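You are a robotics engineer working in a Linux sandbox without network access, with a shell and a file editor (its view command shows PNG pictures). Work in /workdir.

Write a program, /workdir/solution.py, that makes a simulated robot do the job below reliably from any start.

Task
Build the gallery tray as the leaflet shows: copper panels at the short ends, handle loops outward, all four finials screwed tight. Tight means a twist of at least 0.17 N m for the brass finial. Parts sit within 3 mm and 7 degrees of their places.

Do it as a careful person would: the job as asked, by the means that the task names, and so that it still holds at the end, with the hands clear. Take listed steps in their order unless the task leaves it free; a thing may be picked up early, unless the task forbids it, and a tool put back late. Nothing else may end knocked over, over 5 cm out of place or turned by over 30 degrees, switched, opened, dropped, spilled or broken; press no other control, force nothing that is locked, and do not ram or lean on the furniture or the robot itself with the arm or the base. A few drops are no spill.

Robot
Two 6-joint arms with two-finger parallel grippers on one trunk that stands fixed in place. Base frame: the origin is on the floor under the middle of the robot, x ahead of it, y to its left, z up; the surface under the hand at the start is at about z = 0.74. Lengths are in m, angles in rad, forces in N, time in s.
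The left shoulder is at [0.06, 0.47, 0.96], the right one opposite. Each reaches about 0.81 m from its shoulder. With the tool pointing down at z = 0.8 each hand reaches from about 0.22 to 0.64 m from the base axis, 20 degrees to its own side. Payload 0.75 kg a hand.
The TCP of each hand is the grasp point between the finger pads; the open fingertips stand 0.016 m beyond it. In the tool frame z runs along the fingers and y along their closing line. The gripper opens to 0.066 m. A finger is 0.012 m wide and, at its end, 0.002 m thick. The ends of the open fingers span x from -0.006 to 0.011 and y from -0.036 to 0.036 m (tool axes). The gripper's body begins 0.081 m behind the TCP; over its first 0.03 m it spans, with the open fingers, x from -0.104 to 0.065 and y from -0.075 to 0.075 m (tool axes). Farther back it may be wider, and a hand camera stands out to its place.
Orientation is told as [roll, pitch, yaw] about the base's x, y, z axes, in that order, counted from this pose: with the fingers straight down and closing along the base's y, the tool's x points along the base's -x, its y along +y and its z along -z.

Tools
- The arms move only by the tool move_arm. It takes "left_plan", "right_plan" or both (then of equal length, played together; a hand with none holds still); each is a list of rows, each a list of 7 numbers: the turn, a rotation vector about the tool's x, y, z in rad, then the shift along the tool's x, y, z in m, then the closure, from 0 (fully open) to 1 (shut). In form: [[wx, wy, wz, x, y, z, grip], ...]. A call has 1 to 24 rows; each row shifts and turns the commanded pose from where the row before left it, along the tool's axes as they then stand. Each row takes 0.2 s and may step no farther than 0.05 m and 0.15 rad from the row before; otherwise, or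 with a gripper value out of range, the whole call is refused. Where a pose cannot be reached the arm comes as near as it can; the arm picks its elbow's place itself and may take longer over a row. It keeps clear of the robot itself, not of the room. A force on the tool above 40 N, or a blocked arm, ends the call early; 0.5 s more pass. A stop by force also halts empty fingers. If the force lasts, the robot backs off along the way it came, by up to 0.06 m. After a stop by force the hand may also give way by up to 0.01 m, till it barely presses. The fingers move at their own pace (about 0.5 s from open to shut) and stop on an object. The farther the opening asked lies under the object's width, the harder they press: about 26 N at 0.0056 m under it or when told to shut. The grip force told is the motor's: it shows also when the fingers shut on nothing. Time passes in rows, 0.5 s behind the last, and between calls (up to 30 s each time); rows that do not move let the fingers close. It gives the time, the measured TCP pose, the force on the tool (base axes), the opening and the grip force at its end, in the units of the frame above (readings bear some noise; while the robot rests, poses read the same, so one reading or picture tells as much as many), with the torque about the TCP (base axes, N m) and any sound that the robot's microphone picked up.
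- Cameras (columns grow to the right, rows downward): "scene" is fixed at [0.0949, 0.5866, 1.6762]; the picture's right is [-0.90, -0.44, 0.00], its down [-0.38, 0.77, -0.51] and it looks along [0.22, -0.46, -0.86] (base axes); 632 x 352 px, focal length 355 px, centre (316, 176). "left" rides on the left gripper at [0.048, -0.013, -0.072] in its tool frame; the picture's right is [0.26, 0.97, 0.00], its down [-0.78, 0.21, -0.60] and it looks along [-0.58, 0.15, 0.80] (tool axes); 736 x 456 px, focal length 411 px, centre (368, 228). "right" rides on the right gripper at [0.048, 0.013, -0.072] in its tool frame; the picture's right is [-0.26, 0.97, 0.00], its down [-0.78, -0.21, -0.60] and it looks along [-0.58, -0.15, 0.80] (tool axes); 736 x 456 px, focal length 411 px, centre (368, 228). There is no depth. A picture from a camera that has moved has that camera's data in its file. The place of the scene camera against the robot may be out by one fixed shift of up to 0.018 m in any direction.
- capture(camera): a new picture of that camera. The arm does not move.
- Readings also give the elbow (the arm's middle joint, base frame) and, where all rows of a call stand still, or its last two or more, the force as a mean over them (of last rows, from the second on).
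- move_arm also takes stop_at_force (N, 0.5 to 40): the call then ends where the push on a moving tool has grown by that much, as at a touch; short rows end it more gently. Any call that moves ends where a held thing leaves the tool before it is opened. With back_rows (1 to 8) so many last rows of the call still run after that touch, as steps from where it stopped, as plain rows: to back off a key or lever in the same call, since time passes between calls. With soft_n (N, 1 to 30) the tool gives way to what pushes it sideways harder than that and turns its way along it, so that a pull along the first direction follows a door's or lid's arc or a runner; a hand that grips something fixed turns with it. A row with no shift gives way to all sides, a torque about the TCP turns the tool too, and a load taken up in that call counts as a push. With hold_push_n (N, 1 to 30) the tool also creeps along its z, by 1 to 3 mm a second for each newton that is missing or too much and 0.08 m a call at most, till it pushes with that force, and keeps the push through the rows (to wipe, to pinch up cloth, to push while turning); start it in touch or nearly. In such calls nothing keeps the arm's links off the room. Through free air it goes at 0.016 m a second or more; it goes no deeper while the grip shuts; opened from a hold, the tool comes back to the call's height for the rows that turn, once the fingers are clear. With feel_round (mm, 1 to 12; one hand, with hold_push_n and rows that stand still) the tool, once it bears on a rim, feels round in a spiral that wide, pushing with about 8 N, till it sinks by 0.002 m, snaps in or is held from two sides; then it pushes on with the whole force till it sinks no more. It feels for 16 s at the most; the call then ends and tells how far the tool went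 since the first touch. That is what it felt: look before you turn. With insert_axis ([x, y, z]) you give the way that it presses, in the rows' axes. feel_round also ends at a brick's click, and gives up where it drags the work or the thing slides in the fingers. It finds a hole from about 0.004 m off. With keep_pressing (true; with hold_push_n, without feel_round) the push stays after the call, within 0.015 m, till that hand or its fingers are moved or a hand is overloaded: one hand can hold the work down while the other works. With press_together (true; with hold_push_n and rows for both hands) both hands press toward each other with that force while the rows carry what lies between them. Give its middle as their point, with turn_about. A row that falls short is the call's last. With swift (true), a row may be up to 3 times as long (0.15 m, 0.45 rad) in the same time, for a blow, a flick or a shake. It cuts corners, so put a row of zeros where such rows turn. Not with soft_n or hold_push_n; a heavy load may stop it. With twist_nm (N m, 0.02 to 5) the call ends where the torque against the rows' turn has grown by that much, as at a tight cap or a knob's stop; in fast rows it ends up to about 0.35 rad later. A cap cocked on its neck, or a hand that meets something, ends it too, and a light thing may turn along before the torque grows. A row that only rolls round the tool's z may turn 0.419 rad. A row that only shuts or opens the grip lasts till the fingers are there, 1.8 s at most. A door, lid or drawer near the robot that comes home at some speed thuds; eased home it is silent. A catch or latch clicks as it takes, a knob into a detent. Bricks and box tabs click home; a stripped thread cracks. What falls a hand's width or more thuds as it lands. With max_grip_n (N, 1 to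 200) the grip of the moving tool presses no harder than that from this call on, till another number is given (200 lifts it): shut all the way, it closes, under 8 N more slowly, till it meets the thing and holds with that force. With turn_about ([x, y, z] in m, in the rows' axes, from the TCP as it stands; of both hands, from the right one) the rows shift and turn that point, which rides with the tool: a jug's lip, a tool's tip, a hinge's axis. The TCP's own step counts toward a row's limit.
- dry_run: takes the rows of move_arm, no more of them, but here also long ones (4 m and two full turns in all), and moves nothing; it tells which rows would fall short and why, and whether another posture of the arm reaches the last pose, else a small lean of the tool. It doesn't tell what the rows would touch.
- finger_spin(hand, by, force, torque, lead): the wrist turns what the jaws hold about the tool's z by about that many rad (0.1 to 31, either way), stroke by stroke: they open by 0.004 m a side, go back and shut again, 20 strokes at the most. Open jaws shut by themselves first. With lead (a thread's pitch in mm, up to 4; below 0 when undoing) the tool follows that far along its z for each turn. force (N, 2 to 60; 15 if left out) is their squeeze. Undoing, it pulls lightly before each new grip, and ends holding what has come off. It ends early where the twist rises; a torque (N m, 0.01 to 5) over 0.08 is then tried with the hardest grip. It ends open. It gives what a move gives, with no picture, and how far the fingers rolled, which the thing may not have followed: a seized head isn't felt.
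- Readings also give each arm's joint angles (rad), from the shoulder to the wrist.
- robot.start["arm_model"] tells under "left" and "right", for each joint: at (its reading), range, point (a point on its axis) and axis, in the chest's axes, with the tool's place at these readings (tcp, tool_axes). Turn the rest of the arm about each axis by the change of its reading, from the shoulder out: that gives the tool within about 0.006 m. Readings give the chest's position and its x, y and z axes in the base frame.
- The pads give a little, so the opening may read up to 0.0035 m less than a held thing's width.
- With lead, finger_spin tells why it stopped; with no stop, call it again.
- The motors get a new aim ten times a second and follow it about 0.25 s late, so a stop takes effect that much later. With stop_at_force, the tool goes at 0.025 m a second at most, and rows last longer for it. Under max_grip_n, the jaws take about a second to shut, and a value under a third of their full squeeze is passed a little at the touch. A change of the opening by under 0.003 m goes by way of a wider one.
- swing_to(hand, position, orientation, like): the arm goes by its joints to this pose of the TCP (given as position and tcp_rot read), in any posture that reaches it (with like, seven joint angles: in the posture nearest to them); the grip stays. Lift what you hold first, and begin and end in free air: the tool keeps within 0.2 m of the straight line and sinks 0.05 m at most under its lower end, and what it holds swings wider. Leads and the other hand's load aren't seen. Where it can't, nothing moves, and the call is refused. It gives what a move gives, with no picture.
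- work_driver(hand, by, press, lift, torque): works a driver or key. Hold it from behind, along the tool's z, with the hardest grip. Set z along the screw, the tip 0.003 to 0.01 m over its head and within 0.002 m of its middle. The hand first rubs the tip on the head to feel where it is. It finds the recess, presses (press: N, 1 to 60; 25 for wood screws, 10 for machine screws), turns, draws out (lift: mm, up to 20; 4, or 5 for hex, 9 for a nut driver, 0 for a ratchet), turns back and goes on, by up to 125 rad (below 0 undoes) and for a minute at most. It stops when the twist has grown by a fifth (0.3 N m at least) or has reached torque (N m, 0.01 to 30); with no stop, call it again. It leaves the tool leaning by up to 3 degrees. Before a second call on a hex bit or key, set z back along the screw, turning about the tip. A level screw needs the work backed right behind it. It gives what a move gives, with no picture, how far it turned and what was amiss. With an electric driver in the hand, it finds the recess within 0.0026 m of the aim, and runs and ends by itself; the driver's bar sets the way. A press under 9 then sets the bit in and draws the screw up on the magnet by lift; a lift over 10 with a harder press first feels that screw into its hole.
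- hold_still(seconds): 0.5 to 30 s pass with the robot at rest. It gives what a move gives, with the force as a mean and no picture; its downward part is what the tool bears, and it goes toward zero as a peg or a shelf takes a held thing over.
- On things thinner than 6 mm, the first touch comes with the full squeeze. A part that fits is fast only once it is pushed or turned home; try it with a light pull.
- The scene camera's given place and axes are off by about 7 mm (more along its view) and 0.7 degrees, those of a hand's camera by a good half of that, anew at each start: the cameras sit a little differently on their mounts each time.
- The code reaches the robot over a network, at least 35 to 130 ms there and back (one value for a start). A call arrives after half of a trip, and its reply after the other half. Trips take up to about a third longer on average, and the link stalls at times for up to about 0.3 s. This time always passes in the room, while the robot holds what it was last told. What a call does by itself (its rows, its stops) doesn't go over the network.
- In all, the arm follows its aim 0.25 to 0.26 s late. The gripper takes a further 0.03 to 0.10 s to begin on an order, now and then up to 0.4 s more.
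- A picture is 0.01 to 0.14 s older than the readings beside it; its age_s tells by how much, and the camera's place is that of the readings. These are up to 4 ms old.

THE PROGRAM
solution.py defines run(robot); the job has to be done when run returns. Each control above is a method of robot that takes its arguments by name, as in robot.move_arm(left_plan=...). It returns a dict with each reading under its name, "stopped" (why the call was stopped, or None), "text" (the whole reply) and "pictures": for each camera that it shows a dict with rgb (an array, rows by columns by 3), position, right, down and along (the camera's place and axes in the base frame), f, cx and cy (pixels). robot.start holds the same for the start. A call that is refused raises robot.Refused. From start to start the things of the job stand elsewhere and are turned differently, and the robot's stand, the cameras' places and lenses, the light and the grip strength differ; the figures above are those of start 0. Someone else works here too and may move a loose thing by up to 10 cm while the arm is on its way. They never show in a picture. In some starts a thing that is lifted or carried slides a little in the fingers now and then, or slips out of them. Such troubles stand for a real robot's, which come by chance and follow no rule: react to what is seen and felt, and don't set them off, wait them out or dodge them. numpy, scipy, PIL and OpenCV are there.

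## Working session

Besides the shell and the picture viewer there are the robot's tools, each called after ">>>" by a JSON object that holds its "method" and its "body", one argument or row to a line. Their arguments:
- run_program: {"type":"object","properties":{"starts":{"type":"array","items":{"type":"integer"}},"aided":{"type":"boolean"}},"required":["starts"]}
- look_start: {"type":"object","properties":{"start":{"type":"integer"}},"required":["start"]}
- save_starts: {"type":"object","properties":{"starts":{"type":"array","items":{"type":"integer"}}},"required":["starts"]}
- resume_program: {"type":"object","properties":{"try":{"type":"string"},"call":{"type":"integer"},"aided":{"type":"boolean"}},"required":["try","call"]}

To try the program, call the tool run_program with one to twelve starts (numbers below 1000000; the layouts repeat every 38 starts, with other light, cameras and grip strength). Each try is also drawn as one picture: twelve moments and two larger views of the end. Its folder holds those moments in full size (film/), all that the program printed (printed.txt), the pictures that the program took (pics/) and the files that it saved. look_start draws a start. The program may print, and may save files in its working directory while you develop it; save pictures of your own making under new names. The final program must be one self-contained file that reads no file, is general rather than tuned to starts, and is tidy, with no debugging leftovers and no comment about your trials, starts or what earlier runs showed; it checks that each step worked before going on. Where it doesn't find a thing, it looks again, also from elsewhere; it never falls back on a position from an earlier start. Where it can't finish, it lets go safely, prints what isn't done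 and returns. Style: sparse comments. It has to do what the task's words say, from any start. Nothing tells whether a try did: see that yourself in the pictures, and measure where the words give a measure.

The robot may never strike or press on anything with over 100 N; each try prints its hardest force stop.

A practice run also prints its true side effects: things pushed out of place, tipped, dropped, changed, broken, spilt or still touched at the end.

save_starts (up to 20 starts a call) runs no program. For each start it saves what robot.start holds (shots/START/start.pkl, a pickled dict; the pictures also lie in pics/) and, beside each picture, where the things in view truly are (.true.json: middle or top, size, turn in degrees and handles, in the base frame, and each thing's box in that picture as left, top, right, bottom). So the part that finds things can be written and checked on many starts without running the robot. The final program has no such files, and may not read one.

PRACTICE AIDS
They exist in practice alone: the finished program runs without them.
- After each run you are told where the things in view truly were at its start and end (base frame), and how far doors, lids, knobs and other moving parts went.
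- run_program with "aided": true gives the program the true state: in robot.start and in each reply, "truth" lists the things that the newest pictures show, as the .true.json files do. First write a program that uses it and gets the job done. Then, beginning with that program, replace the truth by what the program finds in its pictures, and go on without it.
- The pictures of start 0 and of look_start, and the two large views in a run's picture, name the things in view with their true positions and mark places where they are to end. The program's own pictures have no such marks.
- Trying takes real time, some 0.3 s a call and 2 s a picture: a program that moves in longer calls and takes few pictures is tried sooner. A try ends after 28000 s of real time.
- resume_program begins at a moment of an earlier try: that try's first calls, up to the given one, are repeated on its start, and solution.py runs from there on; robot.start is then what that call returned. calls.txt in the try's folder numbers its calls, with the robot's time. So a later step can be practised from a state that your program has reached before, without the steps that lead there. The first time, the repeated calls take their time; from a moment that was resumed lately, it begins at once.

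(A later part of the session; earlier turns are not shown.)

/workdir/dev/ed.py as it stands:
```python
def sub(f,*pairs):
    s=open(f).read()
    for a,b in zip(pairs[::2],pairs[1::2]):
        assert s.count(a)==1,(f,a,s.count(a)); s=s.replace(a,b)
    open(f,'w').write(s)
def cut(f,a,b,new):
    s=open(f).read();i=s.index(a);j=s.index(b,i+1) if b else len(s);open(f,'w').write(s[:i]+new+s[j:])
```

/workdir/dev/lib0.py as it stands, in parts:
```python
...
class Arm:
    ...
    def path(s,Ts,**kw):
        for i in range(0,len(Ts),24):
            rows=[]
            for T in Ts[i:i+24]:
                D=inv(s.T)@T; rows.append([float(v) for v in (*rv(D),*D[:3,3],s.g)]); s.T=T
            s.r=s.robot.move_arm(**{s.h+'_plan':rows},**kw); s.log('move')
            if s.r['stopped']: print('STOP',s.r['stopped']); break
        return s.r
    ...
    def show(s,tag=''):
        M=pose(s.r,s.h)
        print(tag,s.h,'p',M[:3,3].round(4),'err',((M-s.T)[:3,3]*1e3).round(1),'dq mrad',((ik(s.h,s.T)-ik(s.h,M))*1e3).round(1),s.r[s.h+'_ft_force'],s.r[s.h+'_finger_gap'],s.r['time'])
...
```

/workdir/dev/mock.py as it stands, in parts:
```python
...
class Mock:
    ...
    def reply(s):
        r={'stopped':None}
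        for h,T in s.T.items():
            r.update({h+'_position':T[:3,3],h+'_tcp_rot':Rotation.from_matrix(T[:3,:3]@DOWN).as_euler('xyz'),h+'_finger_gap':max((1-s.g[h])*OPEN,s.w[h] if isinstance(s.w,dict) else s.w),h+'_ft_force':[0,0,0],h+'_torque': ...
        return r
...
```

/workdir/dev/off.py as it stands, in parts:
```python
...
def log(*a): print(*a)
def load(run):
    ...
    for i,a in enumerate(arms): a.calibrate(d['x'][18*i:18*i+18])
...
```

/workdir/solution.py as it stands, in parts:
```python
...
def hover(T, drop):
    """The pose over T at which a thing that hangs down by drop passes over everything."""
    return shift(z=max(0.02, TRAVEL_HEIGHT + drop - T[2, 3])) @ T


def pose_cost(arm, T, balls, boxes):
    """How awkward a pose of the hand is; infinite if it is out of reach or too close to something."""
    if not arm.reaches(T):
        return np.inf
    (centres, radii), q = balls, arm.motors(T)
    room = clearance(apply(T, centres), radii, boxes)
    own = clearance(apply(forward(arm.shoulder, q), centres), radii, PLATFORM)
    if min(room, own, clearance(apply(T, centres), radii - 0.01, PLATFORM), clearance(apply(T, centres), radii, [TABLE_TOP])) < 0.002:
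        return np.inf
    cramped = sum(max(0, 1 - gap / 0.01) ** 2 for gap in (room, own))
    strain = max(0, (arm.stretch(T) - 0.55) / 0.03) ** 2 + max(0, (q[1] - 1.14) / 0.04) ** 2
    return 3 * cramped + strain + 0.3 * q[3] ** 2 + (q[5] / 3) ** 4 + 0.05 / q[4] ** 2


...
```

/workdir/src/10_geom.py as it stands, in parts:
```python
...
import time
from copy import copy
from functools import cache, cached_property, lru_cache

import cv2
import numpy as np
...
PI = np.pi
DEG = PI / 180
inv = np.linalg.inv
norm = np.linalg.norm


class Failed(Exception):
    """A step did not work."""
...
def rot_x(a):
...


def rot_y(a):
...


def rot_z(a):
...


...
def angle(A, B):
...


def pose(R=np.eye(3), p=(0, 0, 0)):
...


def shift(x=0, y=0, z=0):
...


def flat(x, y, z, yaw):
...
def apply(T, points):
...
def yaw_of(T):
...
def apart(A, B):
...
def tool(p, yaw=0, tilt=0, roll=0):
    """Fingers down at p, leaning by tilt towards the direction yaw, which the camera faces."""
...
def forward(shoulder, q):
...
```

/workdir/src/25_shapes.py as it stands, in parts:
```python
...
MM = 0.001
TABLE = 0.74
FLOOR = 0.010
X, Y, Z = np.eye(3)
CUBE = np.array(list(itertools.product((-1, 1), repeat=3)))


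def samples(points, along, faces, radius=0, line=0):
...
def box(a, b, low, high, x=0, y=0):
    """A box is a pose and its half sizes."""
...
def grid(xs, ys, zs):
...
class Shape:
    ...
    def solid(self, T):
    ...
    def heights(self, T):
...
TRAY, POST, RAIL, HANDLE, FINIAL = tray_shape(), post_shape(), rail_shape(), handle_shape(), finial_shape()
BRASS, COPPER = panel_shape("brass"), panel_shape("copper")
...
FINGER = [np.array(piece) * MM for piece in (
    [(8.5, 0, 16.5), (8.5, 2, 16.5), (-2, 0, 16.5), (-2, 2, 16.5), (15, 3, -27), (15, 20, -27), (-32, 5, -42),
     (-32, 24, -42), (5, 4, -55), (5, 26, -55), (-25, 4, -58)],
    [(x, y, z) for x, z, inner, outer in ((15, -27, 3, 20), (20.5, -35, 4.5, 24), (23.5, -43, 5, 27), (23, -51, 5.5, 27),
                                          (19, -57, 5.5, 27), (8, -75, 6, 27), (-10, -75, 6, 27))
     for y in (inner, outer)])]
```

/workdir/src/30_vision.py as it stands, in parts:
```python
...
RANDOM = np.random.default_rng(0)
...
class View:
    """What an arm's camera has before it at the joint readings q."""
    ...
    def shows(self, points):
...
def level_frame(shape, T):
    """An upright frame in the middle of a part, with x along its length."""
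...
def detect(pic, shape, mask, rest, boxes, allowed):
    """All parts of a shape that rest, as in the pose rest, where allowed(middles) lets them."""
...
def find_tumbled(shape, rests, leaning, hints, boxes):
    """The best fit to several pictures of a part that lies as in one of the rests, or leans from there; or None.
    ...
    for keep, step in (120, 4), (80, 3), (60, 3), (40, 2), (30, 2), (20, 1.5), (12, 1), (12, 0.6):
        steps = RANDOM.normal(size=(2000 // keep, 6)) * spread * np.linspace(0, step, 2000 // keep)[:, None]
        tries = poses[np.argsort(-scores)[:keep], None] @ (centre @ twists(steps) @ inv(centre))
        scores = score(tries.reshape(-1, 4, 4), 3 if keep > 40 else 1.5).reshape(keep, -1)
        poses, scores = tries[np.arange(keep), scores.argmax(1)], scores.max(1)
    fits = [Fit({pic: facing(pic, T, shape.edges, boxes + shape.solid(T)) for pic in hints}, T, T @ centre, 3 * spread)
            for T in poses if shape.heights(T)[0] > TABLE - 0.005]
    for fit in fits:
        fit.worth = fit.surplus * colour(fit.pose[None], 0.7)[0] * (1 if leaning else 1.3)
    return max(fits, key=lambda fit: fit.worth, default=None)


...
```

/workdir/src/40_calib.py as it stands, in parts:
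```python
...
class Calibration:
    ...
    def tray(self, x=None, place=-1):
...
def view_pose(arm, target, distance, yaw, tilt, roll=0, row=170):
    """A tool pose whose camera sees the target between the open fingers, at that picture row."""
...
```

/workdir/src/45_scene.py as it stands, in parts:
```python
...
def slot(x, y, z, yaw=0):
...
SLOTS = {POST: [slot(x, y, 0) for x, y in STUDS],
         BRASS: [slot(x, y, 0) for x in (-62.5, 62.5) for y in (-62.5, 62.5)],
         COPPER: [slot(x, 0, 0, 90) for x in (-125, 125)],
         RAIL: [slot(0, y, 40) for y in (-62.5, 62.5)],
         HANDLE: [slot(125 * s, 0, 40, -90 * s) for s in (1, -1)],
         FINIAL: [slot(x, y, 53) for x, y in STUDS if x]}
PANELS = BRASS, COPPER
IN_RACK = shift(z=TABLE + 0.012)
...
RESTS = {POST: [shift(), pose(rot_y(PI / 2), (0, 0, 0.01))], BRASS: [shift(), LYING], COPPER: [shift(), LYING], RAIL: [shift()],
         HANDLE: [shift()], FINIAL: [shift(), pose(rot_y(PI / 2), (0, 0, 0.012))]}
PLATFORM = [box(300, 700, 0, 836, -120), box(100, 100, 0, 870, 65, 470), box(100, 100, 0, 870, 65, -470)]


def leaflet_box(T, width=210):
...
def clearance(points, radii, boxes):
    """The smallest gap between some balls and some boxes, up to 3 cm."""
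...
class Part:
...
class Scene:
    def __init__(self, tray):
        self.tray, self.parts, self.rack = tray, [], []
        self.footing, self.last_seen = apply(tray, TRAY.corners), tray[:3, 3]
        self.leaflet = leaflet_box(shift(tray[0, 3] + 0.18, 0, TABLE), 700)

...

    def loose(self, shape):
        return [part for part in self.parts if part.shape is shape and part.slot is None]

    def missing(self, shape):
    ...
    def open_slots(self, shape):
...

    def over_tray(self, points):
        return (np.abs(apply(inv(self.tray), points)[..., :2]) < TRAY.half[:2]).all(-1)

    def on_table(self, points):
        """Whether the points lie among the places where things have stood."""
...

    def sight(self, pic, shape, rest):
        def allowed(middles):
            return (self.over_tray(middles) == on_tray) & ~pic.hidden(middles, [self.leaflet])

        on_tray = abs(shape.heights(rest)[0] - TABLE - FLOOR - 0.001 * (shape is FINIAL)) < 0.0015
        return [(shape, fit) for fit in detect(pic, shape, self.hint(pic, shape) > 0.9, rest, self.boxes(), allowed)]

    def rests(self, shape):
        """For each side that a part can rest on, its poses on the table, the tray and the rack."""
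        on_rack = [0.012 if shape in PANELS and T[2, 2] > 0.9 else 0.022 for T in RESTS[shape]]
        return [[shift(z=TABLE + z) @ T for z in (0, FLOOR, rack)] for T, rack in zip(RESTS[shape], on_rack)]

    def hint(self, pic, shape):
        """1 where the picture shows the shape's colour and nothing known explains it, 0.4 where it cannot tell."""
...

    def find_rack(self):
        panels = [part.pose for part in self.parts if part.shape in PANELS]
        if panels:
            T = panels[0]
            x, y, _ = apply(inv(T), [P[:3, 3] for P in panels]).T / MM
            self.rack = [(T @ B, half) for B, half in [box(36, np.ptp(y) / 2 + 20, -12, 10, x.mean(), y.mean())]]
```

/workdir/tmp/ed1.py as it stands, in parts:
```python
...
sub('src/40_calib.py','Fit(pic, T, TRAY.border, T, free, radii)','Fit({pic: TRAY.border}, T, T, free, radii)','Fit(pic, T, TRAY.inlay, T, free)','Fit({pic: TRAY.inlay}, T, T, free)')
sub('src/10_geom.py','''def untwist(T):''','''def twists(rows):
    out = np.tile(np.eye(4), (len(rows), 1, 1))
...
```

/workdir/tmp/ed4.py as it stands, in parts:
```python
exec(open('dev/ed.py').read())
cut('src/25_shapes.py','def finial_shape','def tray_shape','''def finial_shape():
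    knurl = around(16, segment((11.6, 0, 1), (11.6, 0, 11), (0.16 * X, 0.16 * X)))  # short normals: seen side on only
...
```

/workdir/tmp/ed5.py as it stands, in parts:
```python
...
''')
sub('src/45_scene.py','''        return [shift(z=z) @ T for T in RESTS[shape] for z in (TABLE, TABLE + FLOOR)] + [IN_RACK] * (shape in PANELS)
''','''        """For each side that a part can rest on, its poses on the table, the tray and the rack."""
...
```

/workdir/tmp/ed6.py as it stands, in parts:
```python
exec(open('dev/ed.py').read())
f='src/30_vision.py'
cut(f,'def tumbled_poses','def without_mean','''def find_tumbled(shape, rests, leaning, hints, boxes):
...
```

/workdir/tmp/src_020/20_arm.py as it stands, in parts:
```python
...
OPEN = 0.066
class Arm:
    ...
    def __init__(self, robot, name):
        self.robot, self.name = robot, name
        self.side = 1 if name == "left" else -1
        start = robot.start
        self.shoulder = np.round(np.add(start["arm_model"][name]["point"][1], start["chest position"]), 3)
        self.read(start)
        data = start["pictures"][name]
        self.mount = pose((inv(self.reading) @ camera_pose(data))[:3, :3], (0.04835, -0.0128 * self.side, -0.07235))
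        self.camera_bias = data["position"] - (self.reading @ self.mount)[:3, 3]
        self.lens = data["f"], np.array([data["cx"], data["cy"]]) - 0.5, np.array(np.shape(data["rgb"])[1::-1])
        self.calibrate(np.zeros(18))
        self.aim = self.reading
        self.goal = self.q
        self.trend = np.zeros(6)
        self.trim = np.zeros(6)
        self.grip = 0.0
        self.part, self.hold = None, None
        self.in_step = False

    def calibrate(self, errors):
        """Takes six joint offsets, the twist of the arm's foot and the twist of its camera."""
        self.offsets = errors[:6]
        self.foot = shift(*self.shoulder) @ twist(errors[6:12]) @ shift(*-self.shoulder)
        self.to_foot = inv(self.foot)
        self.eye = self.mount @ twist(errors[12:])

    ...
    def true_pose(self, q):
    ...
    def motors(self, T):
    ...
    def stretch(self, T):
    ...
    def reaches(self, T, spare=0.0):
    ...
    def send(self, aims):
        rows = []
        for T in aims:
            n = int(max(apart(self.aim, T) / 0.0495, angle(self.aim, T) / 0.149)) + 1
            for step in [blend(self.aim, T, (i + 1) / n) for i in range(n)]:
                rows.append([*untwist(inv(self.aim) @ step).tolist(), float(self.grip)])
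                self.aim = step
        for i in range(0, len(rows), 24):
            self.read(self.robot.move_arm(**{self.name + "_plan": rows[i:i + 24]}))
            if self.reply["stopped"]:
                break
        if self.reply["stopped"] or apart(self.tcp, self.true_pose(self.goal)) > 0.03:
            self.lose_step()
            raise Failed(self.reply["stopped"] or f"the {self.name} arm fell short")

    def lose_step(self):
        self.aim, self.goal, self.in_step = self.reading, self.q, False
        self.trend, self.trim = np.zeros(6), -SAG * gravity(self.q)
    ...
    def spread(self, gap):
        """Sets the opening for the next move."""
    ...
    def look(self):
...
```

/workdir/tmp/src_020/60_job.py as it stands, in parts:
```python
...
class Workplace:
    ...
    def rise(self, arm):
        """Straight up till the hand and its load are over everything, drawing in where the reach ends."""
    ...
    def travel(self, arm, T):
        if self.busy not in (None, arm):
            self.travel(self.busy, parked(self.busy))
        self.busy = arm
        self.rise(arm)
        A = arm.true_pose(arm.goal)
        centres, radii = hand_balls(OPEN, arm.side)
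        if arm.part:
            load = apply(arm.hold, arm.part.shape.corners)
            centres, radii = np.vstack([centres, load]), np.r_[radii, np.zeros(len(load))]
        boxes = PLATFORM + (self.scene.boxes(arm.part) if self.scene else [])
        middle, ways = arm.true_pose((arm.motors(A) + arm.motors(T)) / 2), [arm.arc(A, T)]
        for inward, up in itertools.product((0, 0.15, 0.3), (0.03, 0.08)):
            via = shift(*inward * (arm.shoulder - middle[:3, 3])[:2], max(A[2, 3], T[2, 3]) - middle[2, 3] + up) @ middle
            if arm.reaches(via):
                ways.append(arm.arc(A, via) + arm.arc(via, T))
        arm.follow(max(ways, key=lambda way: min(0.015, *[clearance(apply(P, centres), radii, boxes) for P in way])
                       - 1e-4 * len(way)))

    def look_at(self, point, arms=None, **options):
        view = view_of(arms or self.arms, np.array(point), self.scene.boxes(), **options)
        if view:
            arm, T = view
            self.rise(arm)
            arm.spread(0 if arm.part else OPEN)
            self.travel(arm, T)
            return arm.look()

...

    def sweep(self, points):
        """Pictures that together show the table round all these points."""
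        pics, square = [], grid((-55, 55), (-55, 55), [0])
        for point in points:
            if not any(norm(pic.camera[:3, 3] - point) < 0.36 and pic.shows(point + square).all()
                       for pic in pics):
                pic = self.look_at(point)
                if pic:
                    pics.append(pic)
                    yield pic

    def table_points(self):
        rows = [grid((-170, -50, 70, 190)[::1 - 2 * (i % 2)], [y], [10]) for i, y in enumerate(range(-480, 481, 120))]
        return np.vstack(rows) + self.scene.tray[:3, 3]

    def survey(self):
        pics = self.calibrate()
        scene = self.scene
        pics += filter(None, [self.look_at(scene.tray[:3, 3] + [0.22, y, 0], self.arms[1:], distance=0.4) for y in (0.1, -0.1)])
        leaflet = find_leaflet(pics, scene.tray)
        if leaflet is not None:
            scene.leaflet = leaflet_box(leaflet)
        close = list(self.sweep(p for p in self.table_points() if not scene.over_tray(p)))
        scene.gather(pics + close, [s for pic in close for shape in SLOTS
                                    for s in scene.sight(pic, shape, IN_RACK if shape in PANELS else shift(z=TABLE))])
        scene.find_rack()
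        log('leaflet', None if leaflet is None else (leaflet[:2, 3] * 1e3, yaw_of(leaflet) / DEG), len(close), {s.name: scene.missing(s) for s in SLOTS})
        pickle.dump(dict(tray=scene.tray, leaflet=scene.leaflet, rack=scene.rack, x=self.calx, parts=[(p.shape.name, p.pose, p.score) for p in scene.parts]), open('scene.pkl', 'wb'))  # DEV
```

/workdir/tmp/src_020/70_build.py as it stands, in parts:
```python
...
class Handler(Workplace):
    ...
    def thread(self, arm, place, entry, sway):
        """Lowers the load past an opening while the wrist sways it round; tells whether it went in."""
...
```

View /workdir/tmp/a.png

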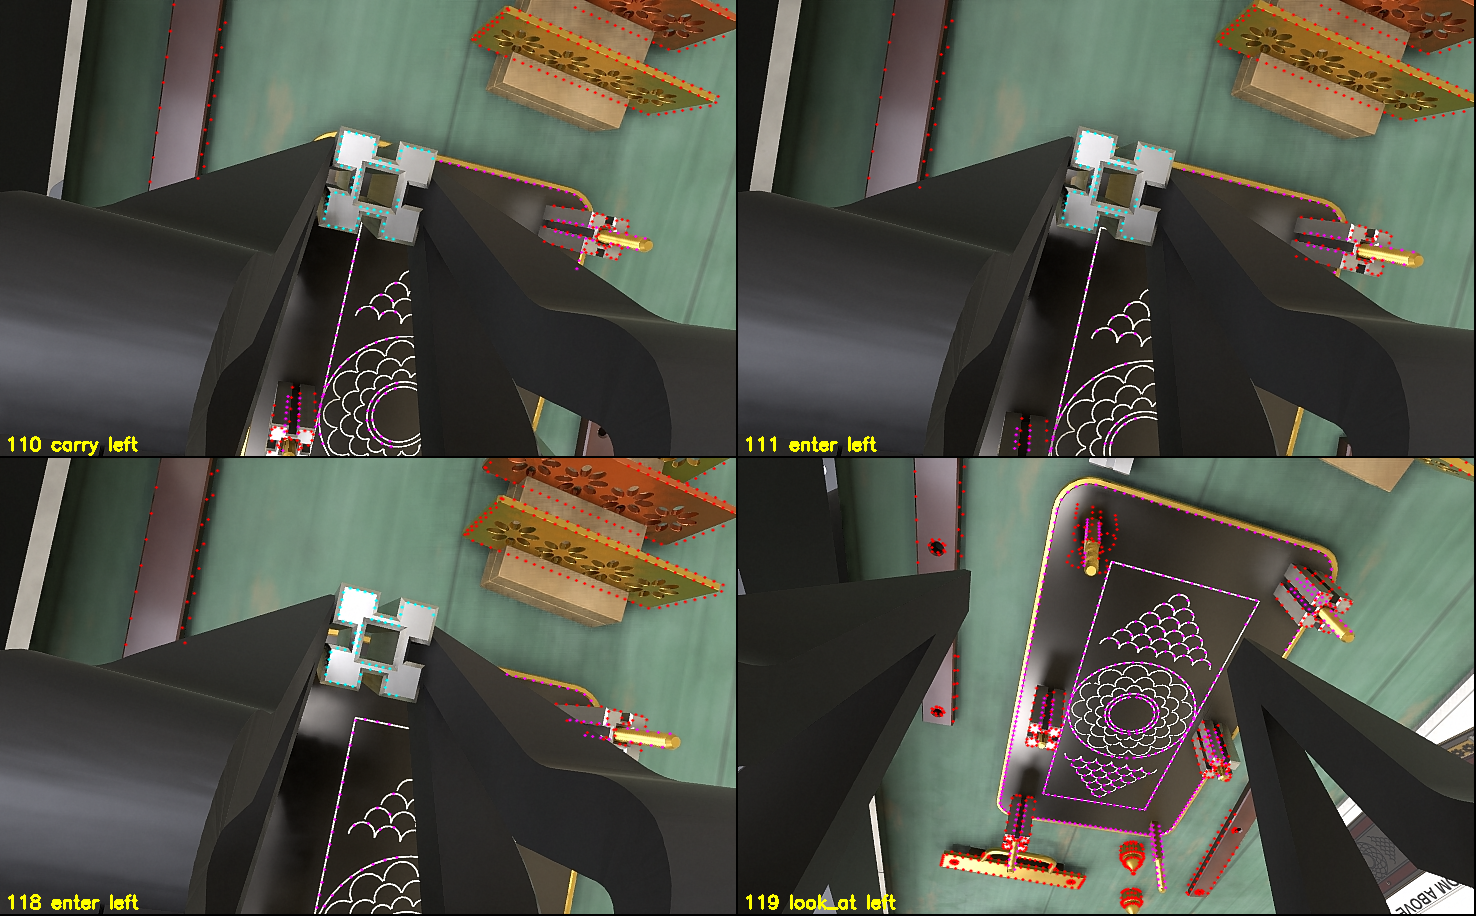

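```bash
cd /workdir; cp -r src tmp/src_021; cat > src/50_plan.py <<'EOF'


# ---------------------------------------------------------------- planning

TRAVEL_HEIGHT = TABLE + 0.105
DETOUR = 3.0


@cache
def hand_balls(side, *gaps):
    """Balls that fill the hand at these openings, in the tool frame: centres and radii."""
    finger = [(x, 15.5, z, 12) for x in (-2, 12) for z in (-38, -52, -66)]
    for u, v in itertools.product(np.linspace(0, 1, 10) ** 1.3, np.linspace(0, 1, 5)):
        tip, root = np.array([8 - 9.5 * v, 1, 15.7, 1.1]), np.array([8 - 33 * v, 11.5 + 3 * v, -29 - 11 * v, 9.5])
        finger.append(tip + u * (root - tip))
    body = [(x, y, -87, 16) for x in (-26, -10, 6) for y in np.linspace(-62, 62, 7)]
    body += [(x, 0, -118, 27) for x in (-95, -65, -35)] + [(0, 0, z, 45) for z in (-140, -190)]
    body += [(53, -15 * side, -80, 12), (40, -15 * side, -100, 12)]
    fingers = [(np.array(finger) + [0, gap / 2 / MM, 0, 0]) * [1, s, 1, 1] for s in (1, -1) for gap in gaps]
    balls = np.vstack(fingers + [body]) * MM
    return balls[:, :3], balls[:, 3]


class Grasp:
    """A hold across the y of a frame in the part: at x along it, with the fingertips down to the height tip."""

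    def __init__(self, width, spare, tip, x, tilt, frame=np.eye(4), cost=0):
        c, s = np.cos(tilt * DEG), abs(np.sin(tilt * DEG))
        pads = tool(np.array([x, 0, tip + 5.25 * s + 4 * c]) * MM, 0, tilt * DEG)
        self.pose = frame @ pads @ shift(-0.00325 * min(1, 3 * s), 0, -0.0125)
        self.width, self.opening, self.edgewise = width * MM, (width + 2 * spare) * MM, frame is PANEL_FACE
        self.x, self.tilt, self.cost = x, tilt, cost + (x / 40) ** 2 / 2

    def passes_to(self, other):
        return self.edgewise and not other.edgewise and abs(self.x - other.x) >= 50 and other.x * other.tilt <= 0


def grasps(width, spare, tip, offsets, tilts, **options):
    """Grasps at all these offsets and tilts, and their mirror images."""
    ways = {(s * x, s * tilt) for x in offsets for tilt in tilts for s in (1, -1)}
    return [Grasp(width, spare, tip, x, tilt, **options) for x, tilt in sorted(ways)]


PANEL_FACE, POST_FACE = (pose(rot_x(PI / 2), (0, *shape.half[1:])) for shape in (BRASS, POST))
GRASPS = {POST: grasps(20, 8, 20, [0], (0, 10, 20, 30, 38, 45)),
          BRASS: grasps(3, 9, 19, range(-30, 31, 15), (0, 10, 20, 30, 38, 45)),
          RAIL: grasps(22, 7, 1.5, range(-100, 101, 20), (0, 15, 30, 45)),
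          HANDLE: [grasp for yaw in (0, PI) for grasp in
                   grasps(24, 6, 4, (-15, 0, 15), (0, 10, 20, 30, 40), frame=flat(0, 0, 0, yaw))],
          FINIAL: grasps(23, 7, 3.5, [0], (0, 15, 30, 45, 55))}
# For parts that have toppled or lie in a tight spot.
RARE_GRASPS = {POST: grasps(20, 8, 20, [0], (55, 70, 90)) + grasps(20, 4, 29, (-7, 0, 7), (0, 20, 45, 65, 90), cost=1)
               + grasps(40, 5, 5, [0], (0, 30), frame=POST_FACE, cost=1),
               BRASS: grasps(3, 4, 31, range(-48, 49, 16), (0, 20, 40), cost=1)
               + grasps(39, 5, 0, (-20, -35), (0, 15, 30), frame=PANEL_FACE),
               RAIL: grasps(22, 3, 3, range(-100, 101, 25), (0, 30), cost=1),
               HANDLE: grasps(24, 3, 7, range(-50, 51, 25), (0, 30), cost=1),
               FINIAL: grasps(23, 3, 3.5, [0], (0, 20, 45, 70, 90), cost=1)}
GRASPS[COPPER], RARE_GRASPS[COPPER] = GRASPS[BRASS], RARE_GRASPS[BRASS]


def hover(T, drop=0.02):
    """The pose over T at which a thing that hangs down by drop passes over everything."""
    return shift(z=max(0.02, TRAVEL_HEIGHT + drop - T[2, 3])) @ T


def pose_cost(arm, T, gaps, boxes, margin=0):
    """How awkward a pose of the hand is; infinite if it is out of reach or too close to something."""
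    if not arm.reaches(T, margin / 2):
        return np.inf
    (centres, radii), q = hand_balls(arm.side, *gaps), arm.motors(T)
    balls, radii = apply(T, centres) + 0.003 * Z, radii + margin  # lifted, as the fingertips may touch down
    room = clearance(balls, radii, boxes)
    if min(room, (balls[:, 2] - radii).min() - TABLE) < 0.002:
        return np.inf
    own = clearance(apply(forward(arm.shoulder, q), centres), radii, PLATFORM)
    if min(own, clearance(balls, radii - 0.01, PLATFORM)) < 0.002:
        return np.inf
    cramped = sum(max(0, 1 - gap / 0.01) ** 2 for gap in (room, own))
    strain = max(0, (arm.stretch(T) - 0.55) / 0.03) ** 2 + max(0, (q[1] - 1.14) / 0.04) ** 2
    failures = sum(apart(T, S) < 0.02 and angle(T, S) < 0.25 for S in arm.setbacks)
    return 3 * cramped + strain + 0.3 * q[3] ** 2 + (q[5] / 3) ** 4 + 0.05 / q[4] ** 2 + 2 * DETOUR * failures


def free_cost(arm, T, boxes):
    return pose_cost(arm, T, [OPEN], boxes, 0.01)


def view_of(arms, point, scene, distance=0.28, size=0.02, near=None, avoid=()):
    """An arm and a pose from which its camera looks down on the square round a point; or None.

    The hand is turned like near if that is given, and looks from another side than in the pictures to avoid.
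    """
    options, best, boxes = [], (np.inf, None), scene.boxes()
    for arm, turn, tilt, farther in itertools.product(arms, range(-150, 151, 30), range(-30, 41, 10), (0, 0.06)):
        heading = np.arctan2(*(point - arm.shoulder)[1::-1]) if near is None else yaw_of(near) + PI
        T = view_pose(arm, point, distance + farther, heading + turn * DEG, tilt * DEG, row=130)
        alike = sum(max(0, 0.7 - apart(T @ arm.eye, pic.camera) / distance) for pic in avoid)
        options.append((abs(tilt) / 10 + abs(turn) / 40 + 20 * farther + 10 * alike, arm, T))
    for cost, arm, T in sorted(options, key=first):
        if cost < best[0] and T[2, 3] > TRAVEL_HEIGHT + 0.02:
            hidden = View(arm, arm.motors(T)).hidden(point + size * SQUARE, scene.screens())
            best = min(best, (cost + free_cost(arm, T, boxes) + 12 * hidden.mean(), (arm, T)), key=first)
    return best[1]


def meeting(giver, taker, grasp, boxes):
    """The giver's pose for a hand-over, and the like pose of the panel in which the taker gets it."""
    options = []
    for S, tilt, turn in itertools.product(giver.part.shape.alike, *[range(-45, 46, 15)] * 2):
        T = tool((0.34, 0, 0.92), roll=-giver.side * PI / 4) @ pose(rot_y(tilt * DEG) @ rot_z(turn * DEG))
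        P = T @ giver.hold @ S
        if (giver.hold @ S)[0, 0] < 0 and P[2, 2] > 0.3:
            taking = sum(free_cost(taker, P @ shift(z=z) @ grasp.pose, boxes) for z in (0, 0.1)) / 2
            options.append((free_cost(giver, T, boxes) + taking + (tilt ** 2 + turn ** 2) / 2000, T, S))
    cost, T, S = min(options, key=first)
    if cost == np.inf:
        raise Failed("the hands cannot meet")
    return T, S


class Place:
    """A pose for a part, with the cost of each arm and grasp there, and the cost of going on from there."""

    def __init__(self, T, costs, slot=None, onward=0):
        self.pose, self.costs, self.turns, self.slot, self.onward = T, costs.min(2), costs.argmin(2), slot, onward


Move = namedtuple("Move", "cost part arm grasp start to slot")
Slide = namedtuple("Slide", "cost part arm touch step")


class Planner:
    """Finds the ways in which some grasps get parts of one shape to their slots."""

    def __init__(self, scene, arms, shape, rare=False):
        self.scene, self.arms, self.shape = scene, arms, shape
        self.grasps = GRASPS[shape] + RARE_GRASPS[shape] * rare
        self.swaps = np.array([[DETOUR if a.passes_to(b) else np.inf for b in self.grasps] for a in self.grasps])
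        self.no_way = np.full((len(arms), len(self.grasps), len(shape.alike)), np.inf)

    def place(self, T, boxes, slot=None, onward=0):
        shape, costs = self.shape, self.no_way.copy()
        low = shape.heights(T)[0]
        for (j, grasp), (k, S) in itertools.product(enumerate(self.grasps), enumerate(shape.alike)):
            H = T @ S @ grasp.pose
            if H[2, 2] > -0.55 or abs(H[2, 1]) > 0.8 or slot is not None and shape is FINIAL and grasp.tilt:
                continue
            tilt = np.arccos(min(1, -H[2, 2])) / DEG
            cost = grasp.cost + (tilt / 35) ** 2 / 2 + (tilt / 32) ** 4 * (slot is not None and shape is POST)
            for i, arm in enumerate(self.arms):
                if arm.reaches(hover(H, H[2, 3] - low)):
                    costs[i, j, k] = cost + pose_cost(arm, H, (grasp.width, grasp.opening), boxes)
        return Place(T, costs, slot, onward)

    def source(self, part):
        for i, arm in enumerate(self.arms):
            if arm.part is part:
                costs, j = self.no_way.copy(), self.grasps.index(arm.grasp)
                costs[i, j], costs[1 - i, :, 0] = np.inf if arm.grasp.edgewise else 0, self.swaps[j]
                return Place(part.pose, costs)
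        return self.place(part.pose, self.scene.boxes(part))

    def move(self, part, source, targets):
        total = source.costs + [target.costs + target.onward for target in targets]
        n, i, j = np.unravel_index(total.argmin(), total.shape)
        start, to = (place.pose @ self.shape.alike[place.turns[i, j]] for place in (source, targets[n]))
        return Move(total.min(), part, self.arms[i], self.grasps[j], start, to, targets[n].slot)

    def free_poses(self, part, rest, turns, count):
        """Poses in which a part can be set down to be taken anew, the handiest for both arms first."""
        scene, shape = self.scene, self.shape
        spots = [(norm(p[:2] - [0.3, 0]) + RANDOM.uniform(0, 0.12), p, turn)
                 for p in grid(range(220, 621, 15), range(-300, 301, 30), [0]) for turn in turns]
        found, boxes = [], scene.boxes(part) + PLATFORM
        for cost, p, turn in sorted(spots, key=first):
            raised = scene.over_tray(p) and shape not in PANELS
            T = flat(*p[:2], TABLE + FLOOR * raised, yaw_of(scene.tray) + turn * DEG) @ rest
            room = clearance(apply(shift(z=0.02 * raised) @ T, shape.edges[::3, :3]), 0, boxes)
            corners = apply(T, shape.corners)
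            if room > 0.008 and (scene.over_tray(corners).all() if raised else scene.on_table(corners)):
                found.append((cost - 3 * room, T))
                if len(found) > 5 * count:
                    break
        return [T for _, T in sorted(found, key=first)[:count]]

    def halfway_poses(self, part):
        """Each with what a stop there costs."""
        scene, shape = self.scene, self.shape
        if shape in PANELS:
            grooves = [scene.tray @ S for S in [slot(0, 0, 0, 90)] + scene.open_slots(shape)]
            if len(self.grasps) == len(GRASPS[shape]):
                return [(T, DETOUR) for T in grooves if scene.vacant(T, part)]
            return ([(T, DETOUR) for T in grooves + scene.rack_slots if scene.vacant(T, part)]
                    + [(T, 3 * DETOUR) for T in self.free_poses(part, shift(), range(0, 180, 30), 8)])
        turns = {FINIAL: [0], POST: (0, 30, 60), RAIL: (0, 15, -15), HANDLE: range(0, 360, 30)}[shape]
        poses = self.free_poses(part, shift(), turns, 40)
        if abs(part.pose[2, 2]) < 0.9:
            poses += [T for rest in RESTS[shape][1:] for T in self.free_poses(part, rest, range(0, 360, 30), 30)]
        return [(T, DETOUR) for T in poses]

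    def route(self, part, source, goal):
        """The first move on the best way to the goal, with stops and a hand-over where they help."""
        boxes = self.scene.boxes(part)
        stops = [(self.place(T, boxes, onward=np.inf), cost) for T, cost in self.halfway_poses(part)]
        places = [goal] + [stop for stop, _ in stops]
        for _ in range(3):
            onward = np.min([place.costs + place.onward for place in places], 0)
            for stop, cost in stops:
                stop.onward = cost + (stop.costs + onward).min()
        in_the_air = Place(part.pose, (onward[::-1, None] + self.swaps).min(2, keepdims=True))
        return self.move(part, source, places + [in_the_air])

    def touch_cost(self, arm, T, boxes):
        return pose_cost(arm, T, [0], boxes) if arm.reaches(hover(T)) else np.inf

    def best_draw(self, rail, goal):
        """The slide, with the fingertips in one of its holes, that makes a rail handiest."""
        scene, boxes = self.scene, self.scene.boxes(rail)
        touches = [(arm, hole, tool(rail.middle + rail.pose[:3, 0] * hole + RAIL.half[2] * Z, yaw * DEG, tilt * DEG)
                    @ shift(*-FINGER[0][0])) for arm, hole, yaw, tilt in
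                   itertools.product(self.arms, (-0.125, 0, 0.125), range(0, 360, 15), (25, 35, 45))]
        touches = [(arm, hole, T) for arm, hole, T in touches if self.touch_cost(arm, T, boxes) < np.inf]
        outline, best = apply(rail.pose, RAIL.edges[::4, :3]), Slide(np.inf, rail, None, None, None)
        for step in grid(range(-90, 91, 15), range(-120, 121, 40), [0]):
            if step.any() and scene.on_table(apply(rail.pose, RAIL.corners * 0.7) + step) and all(
                    clearance(outline + u * step, 0, boxes) > 0.013 * u for u in (0.25, 0.5, 0.75, 1)):
                cost = self.move(rail, self.place(shift(*step) @ rail.pose, boxes), [goal]).cost + DETOUR + 10 * norm(step)
                along, across, _ = step @ rail.pose[:3, :3]
                for arm, hole, T in touches:
                    if cost < best.cost and (not hole or along * np.sign(hole) > 4 * abs(across)):
                        effort = sum(self.touch_cost(arm, P, boxes) for P in (T, shift(*step) @ T))
                        effort += 0.5 * T[:3, 2] @ step / norm(step)
                        touch = inv(rail.pose) @ shift(z=-0.007) @ T
                        best = min(best, Slide(cost + effort, rail, arm, touch, step), key=first)
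        return best

    def best_push(self, part):
        """The push with the shut fingertips that best gets a part out of a tight spot."""
        scene, boxes, best = self.scene, self.scene.boxes(part), Slide(np.inf, part, None, None, None)
        outline = apply(part.pose, self.shape.sharp_edges[:, :3])
        for heading in np.arange(0, 2 * PI, PI / 8) + yaw_of(level_frame(self.shape, part.pose)):
            step, (along, across, up) = rot_z(heading) @ X * 0.04, ((outline - part.middle) @ rot_z(heading)).T
            rear = outline[np.argmin(along + np.abs(across) + 0.3 * np.abs(up))]
            room = sum(min(0.01, clearance(outline + 0.004 * Z + u * step, 0, boxes + PLATFORM)) for u in (0.3, 0.5, 0.8))
            after = self.place(shift(*0.8 * step) @ part.pose, boxes).costs.min()
            cost = min(after, 12) + 400 * (0.03 - room) + 20 * (not scene.on_table([part.middle + step]))
            for arm, turn, tilt, (back, low) in itertools.product(self.arms, range(0, 360, 45), (-30, 0, 30),
                                                                  ((0.2, -0.0015), (0.3, -0.0015), (0.2, 0.004))):
                if cost < best.cost:
                    T = tool(rear - back * step + low * Z, heading + turn * DEG, tilt * DEG) @ shift(-0.003, 0, -0.0165)
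                    effort = self.touch_cost(arm, T, scene.boxes()) + self.touch_cost(arm, shift(*step) @ T, boxes)
                    effort += 500 * max(0, low) + abs(tilt) / 60 + RANDOM.random()
                    best = min(best, Slide(cost + effort, part, arm, inv(part.pose) @ T, step), key=first)
        return best

    def next_move(self, parts, slots):
        """The best move for one of these parts: straight to a slot if that is easy, or else on the way there."""
        scene = self.scene
        sources = [self.source(part) for part in parts]
        goals = [self.place(scene.tray @ S, scene.boxes(*parts), S) for S in slots]
        moves = [[self.move(part, source, [goal]) for goal in goals] for part, source in zip(parts, sources)]
        pairs = zip(*linear_sum_assignment([[min(move.cost, 100) for move in row] for row in moves]))
        # Panels change hands in open slots, so the hardest goes first; other parts make room for each other.
        for i, j in sorted(pairs, key=lambda pair: moves[pair[0]][pair[1]].cost, reverse=self.shape in PANELS):
            best, part = moves[i][j], parts[i]
            if best.cost > DETOUR and sources[i].costs.min() < np.inf:
                best = self.route(part, sources[i], goals[j])
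            if self.shape is RAIL and best.cost > 2 * DETOUR and all(arm.part is None for arm in self.arms):
                best = min(best, self.best_draw(part, goals[j]), key=first)
            if best.cost < np.inf:
                break
        return best, slots[j]
EOF
export OMP_NUM_THREADS=1; cat > tmp/ed7.py <<'EOF'
import sys;sys.path.insert(0,'dev')
from ed import *
sub('src/10_geom.py','from copy import copy\n','from collections import namedtuple\nfrom copy import copy\n',
    'from functools import cache, cached_property, lru_cache\n','from functools import cache, cached_property, lru_cache\nfrom operator import itemgetter\n',
    'norm = np.linalg.norm\n','norm = np.linalg.norm\nfirst = itemgetter(0)\n')
sub('src/20_arm.py','''        self.part, self.hold = None, None
        self.in_step = False
''','''        self.part = self.grasp = self.hold = self.first_hold = None
        self.in_step = False
        self.setbacks = []
''','''        if self.reply["stopped"] or apart(self.tcp, self.true_pose(self.goal)) > 0.03:
            self.lose_step()
            raise Failed(self.reply["stopped"] or f"the {self.name} arm fell short")
''','''        if self.reply["stopped"] or apart(self.tcp, self.true_pose(self.goal)) > 0.03:
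            self.lose_step()
            raise Failed(self.reply["stopped"] or f"the {self.name} arm fell short")
        if "out of reach" in self.reply["text"]:
            self.lose_step()
''')
sub('src/25_shapes.py','CUBE = np.array(list(itertools.product((-1, 1), repeat=3)))\n','CUBE = np.array(list(itertools.product((-1, 1), repeat=3)))\nSQUARE = CUBE[::2] * [1, 1, 0]\n')
sub('src/30_vision.py','(1 if leaning else 1.3)','(1 if leaning else 1.15)')
f='src/45_scene.py'
sub(f,'''box(100, 100, 0, 870, 65, -470)]
''','''box(100, 100, 0, 870, 65, -470)]
TABLE_TOP = box(1000, 1000, 0, TABLE / MM)
''','''        self.tray, self.parts, self.rack = tray, [], []
        self.footing, self.last_seen = apply(tray, TRAY.corners), tray[:3, 3]
''','''        self.tray, self.parts, self.rack, self.rack_slots = tray, [], [], []
        self.footing, self.last_seen = apply(tray, TRAY.corners), None
''','''    def loose(self, shape):
        return [part for part in self.parts if part.shape is shape and part.slot is None]
''','''    def screens(self):
        return PLATFORM + [self.leaflet]

    def loose(self, *shapes):
        return [part for part in self.parts if part.shape in shapes and part.slot is None]
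''','''    def over_tray(self''','''    def seat_of(self, shape, T):
        """The open slot that a part at T sits in, if any. A finial may still stand on top of its thread."""
        for S, turn in itertools.product(self.open_slots(shape), shape.alike):
            off = inv(self.tray @ S) @ T @ turn
            miss = apply(off, shape.middle) - shape.middle
            if shape is FINIAL:
                miss[2] -= np.clip(miss[2], 0, 0.008)
            if norm(miss) < 0.0035 and angle(off, np.eye(3)) < (0.4 if shape is FINIAL else 0.003 / shape.half[0]):
                return S
        return None

    def vacant(self, T, part):
        """Whether no other loose part is in the way of the part at T."""
        boxes = [b for other in self.loose(*SLOTS) if other is not part for b in other.shape.solid(other.pose)]
        return clearance(apply(T, part.shape.edges[:, :3]), 0, boxes) > 0.01

    def over_tray(self''')
cut(f,'    def sight(self','    def rests(self','''    def sight(self, pic, shape):
        """The parts of a shape that a picture shows laid out ready."""
        def allowed(middles):
            return ~self.over_tray(middles) & ~pic.hidden(middles, [self.leaflet])

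        rest = IN_RACK if shape in PANELS else shift(z=TABLE)
        return [(shape, fit) for fit in detect(pic, shape, self.hint(pic, shape) > 0.9, rest, self.boxes(), allowed)]

''')
cut(f,'    def find_rack(self',None,'''    def can_rest(self, shape, T):
        """Whether a part at T would touch something without being inside it."""
        boxes, outline = self.boxes() + [TABLE_TOP], apply(T, np.vstack([shape.corners, shape.edges[:, :3]]))
        return self.seat_of(shape, T) is not None or (
            clearance(apply(T, [shape.middle]) + 0.002 * Z, 0, boxes) > 0 and clearance(outline, 0, boxes) < 0.005)

    def best_guess(self, shape, pics):
        """The best fit to the pictures of a part that is not yet known, however it lies; or None."""
        hints = {pic: self.hint(pic, shape) for pic in pics}
        fits = [find_tumbled(shape, rests, leaning, hints, self.boxes())
                for rests in self.rests(shape) for leaning in (False, True)]
        return max([fit for fit in fits if fit and self.can_rest(shape, fit.pose)], key=lambda fit: fit.worth, default=None)

    def recover(self, pics):
        """Adds the missing parts that pictures of one spot from several sides show."""
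        for shape in SLOTS:
            while self.missing(shape) and (fit := self.best_guess(shape, pics)) and fit.worth > 45:
                part = Part(shape, fit.pose)
                part.slot = self.seat_of(shape, fit.pose)
                if part.slot is not None:
                    part.pose = self.tray @ part.slot
                self.parts.append(part)
                log('    found', shape.name, fit.worth, fit.match, apply(fit.pose, shape.middle) * 1e3, np.abs(fit.pose[2, :3]) * 10, 'SEATED' * (part.slot is not None))

    def find_rack(self):
        self.rack_slots = [part.pose for part in self.loose(*PANELS)]
        for T in self.rack_slots[:1]:
            x, y, _ = apply(inv(T), [P[:3, 3] for P in self.rack_slots]).T / MM
            B, half = box(36, np.ptp(y) / 2 + 20, -12, 10, x.mean(), y.mean())
            self.rack = [(T @ B, half)]
''')
f='src/60_job.py'
sub(f,'centres, radii = hand_balls(OPEN, arm.side)','centres, radii = hand_balls(arm.side, OPEN)')
cut(f,'    def look_at(','    def calibrate(','''    def look_at(self, point, arm=None, **options):
        """A picture of a point, by that arm if it can take one; or None."""
        view = arm and view_of([arm], point, self.scene, **options) or view_of(self.arms, point, self.scene, **options)
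        if not view:
            return None
        arm, T = view
        self.rise(arm)
        arm.spread(0 if arm.part else OPEN)
        self.travel(arm, T)
        return arm.look()

''')
cut(f,'    def sweep(','    def survey(','''    def sweep(self, points):
        """Pictures that together show the table round all these points."""
        pics = []
        for point in points:
            square = point + 0.055 * SQUARE
            if not any(norm(pic.camera[:3, 3] - point) < 0.36 and pic.shows(square).all()
                       and not pic.hidden(square, self.scene.screens()).any() for pic in pics):
                pic = self.look_at(point, size=0.055)
                if pic:
                    pics.append(pic)
                    yield pic

    def table_points(self):
        rows = [grid((255, 380, 505, 630)[::1 - 2 * (i % 2)], [y], [20]) for i, y in enumerate(range(-540, 541, 120))]
        return np.vstack(rows) + [0, self.scene.tray[1, 3] / 2, TABLE]

''')
sub(f,'self.arms[1:], distance=0.4','self.arms[1], distance=0.4','''[s for pic in close for shape in SLOTS
                                    for s in scene.sight(pic, shape, IN_RACK if shape in PANELS else shift(z=TABLE))]''','[seen for pic in close for shape in SLOTS for seen in scene.sight(pic, shape)]')
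EOF
python3 tmp/ed7.py; cat tmp/v1.py | head -30; cat > tmp/s3.py <<'EOF'
import pickle,glob,numpy as np
np.set_printoptions(precision=0,suppress=True)
D={}
for f in glob.glob('runs/*/scene.pkl'):
    d=pickle.load(open(f,'rb'))
    for n,T,s in d['parts']: D.setdefault(n,[]).append([T[0,3],T[1,3],T[1,3]-d['tray'][1,3]])
for n in D: print(n,np.min(D[n],0)*1e3,np.max(D[n],0)*1e3)
EOF
python3 tmp/s3.py
```

```text
exec(open('dev/off.py').read())
np.set_printoptions(precision=2)
POS={};NEG={}
for run in sorted(glob.glob('runs/018_*')):
    S=shots(run)
    for i,s in enumerate(S):
        if s['tag']!='take': continue
        n,T,_=min([x for x in s['scene'][1] if not x[2]],key=lambda x:np.linalg.norm(apply(x[1],SH[x[0]].edges[:,:3])[:,:2]-apply(s['tcp'],[0,0,.012])[:2],axis=1).min());sh=SH[n]
        for j in (i-1,i):
            p=mkpic(S[j]);B=[b for m,U,_ in s['scene'][1] if U is not T for b in SH[m].solid(U)]+TRAY.solid(s['scene'][0]);k=(n[-5:],j==i)
            f=locate(p,sh,T,B,.002 if j==i else .004);POS.setdefault(k,[]).append((f.match+f.colour/2,f.match,f.colour,f.count,run[-2:],j) if f else (0,0,0,0,run[-2:],j))
            for r in range(3):
                a=RANDOM.uniform(0,7);d=RANDOM.uniform(.015,.06)*np.array([np.cos(a),np.sin(a),0]);f=locate(p,sh,shift(*d)@T,B,.002 if j==i else .004)
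                if f and apart(f.pose,T)>.004: NEG.setdefault(k,[]).append((f.match+f.colour/2,f.match,f.colour,f.count,run[-2:],round(apart(f.pose,T)*1e3)))
F=lambda L:' '.join('(%.2f %.2f %d %s:%d)'%x[1:] for x in L)
for k in sorted(POS): print(k,len(POS[k]),'POS',F(sorted(POS[k])[:4]),'NEG',F(sorted(NEG.get(k,[]))[-3:]))Traceback (most recent call last):
  File "/workdir/tmp/s3.py", line 6, in <module>
    for n,T,s in d['parts']: D.setdefault(n,[]).append([T[0,3],T[1,3],T[1,3]-d['tray'][1,3]])
                 ~^^^^^^^^^
KeyError: 'parts'
```

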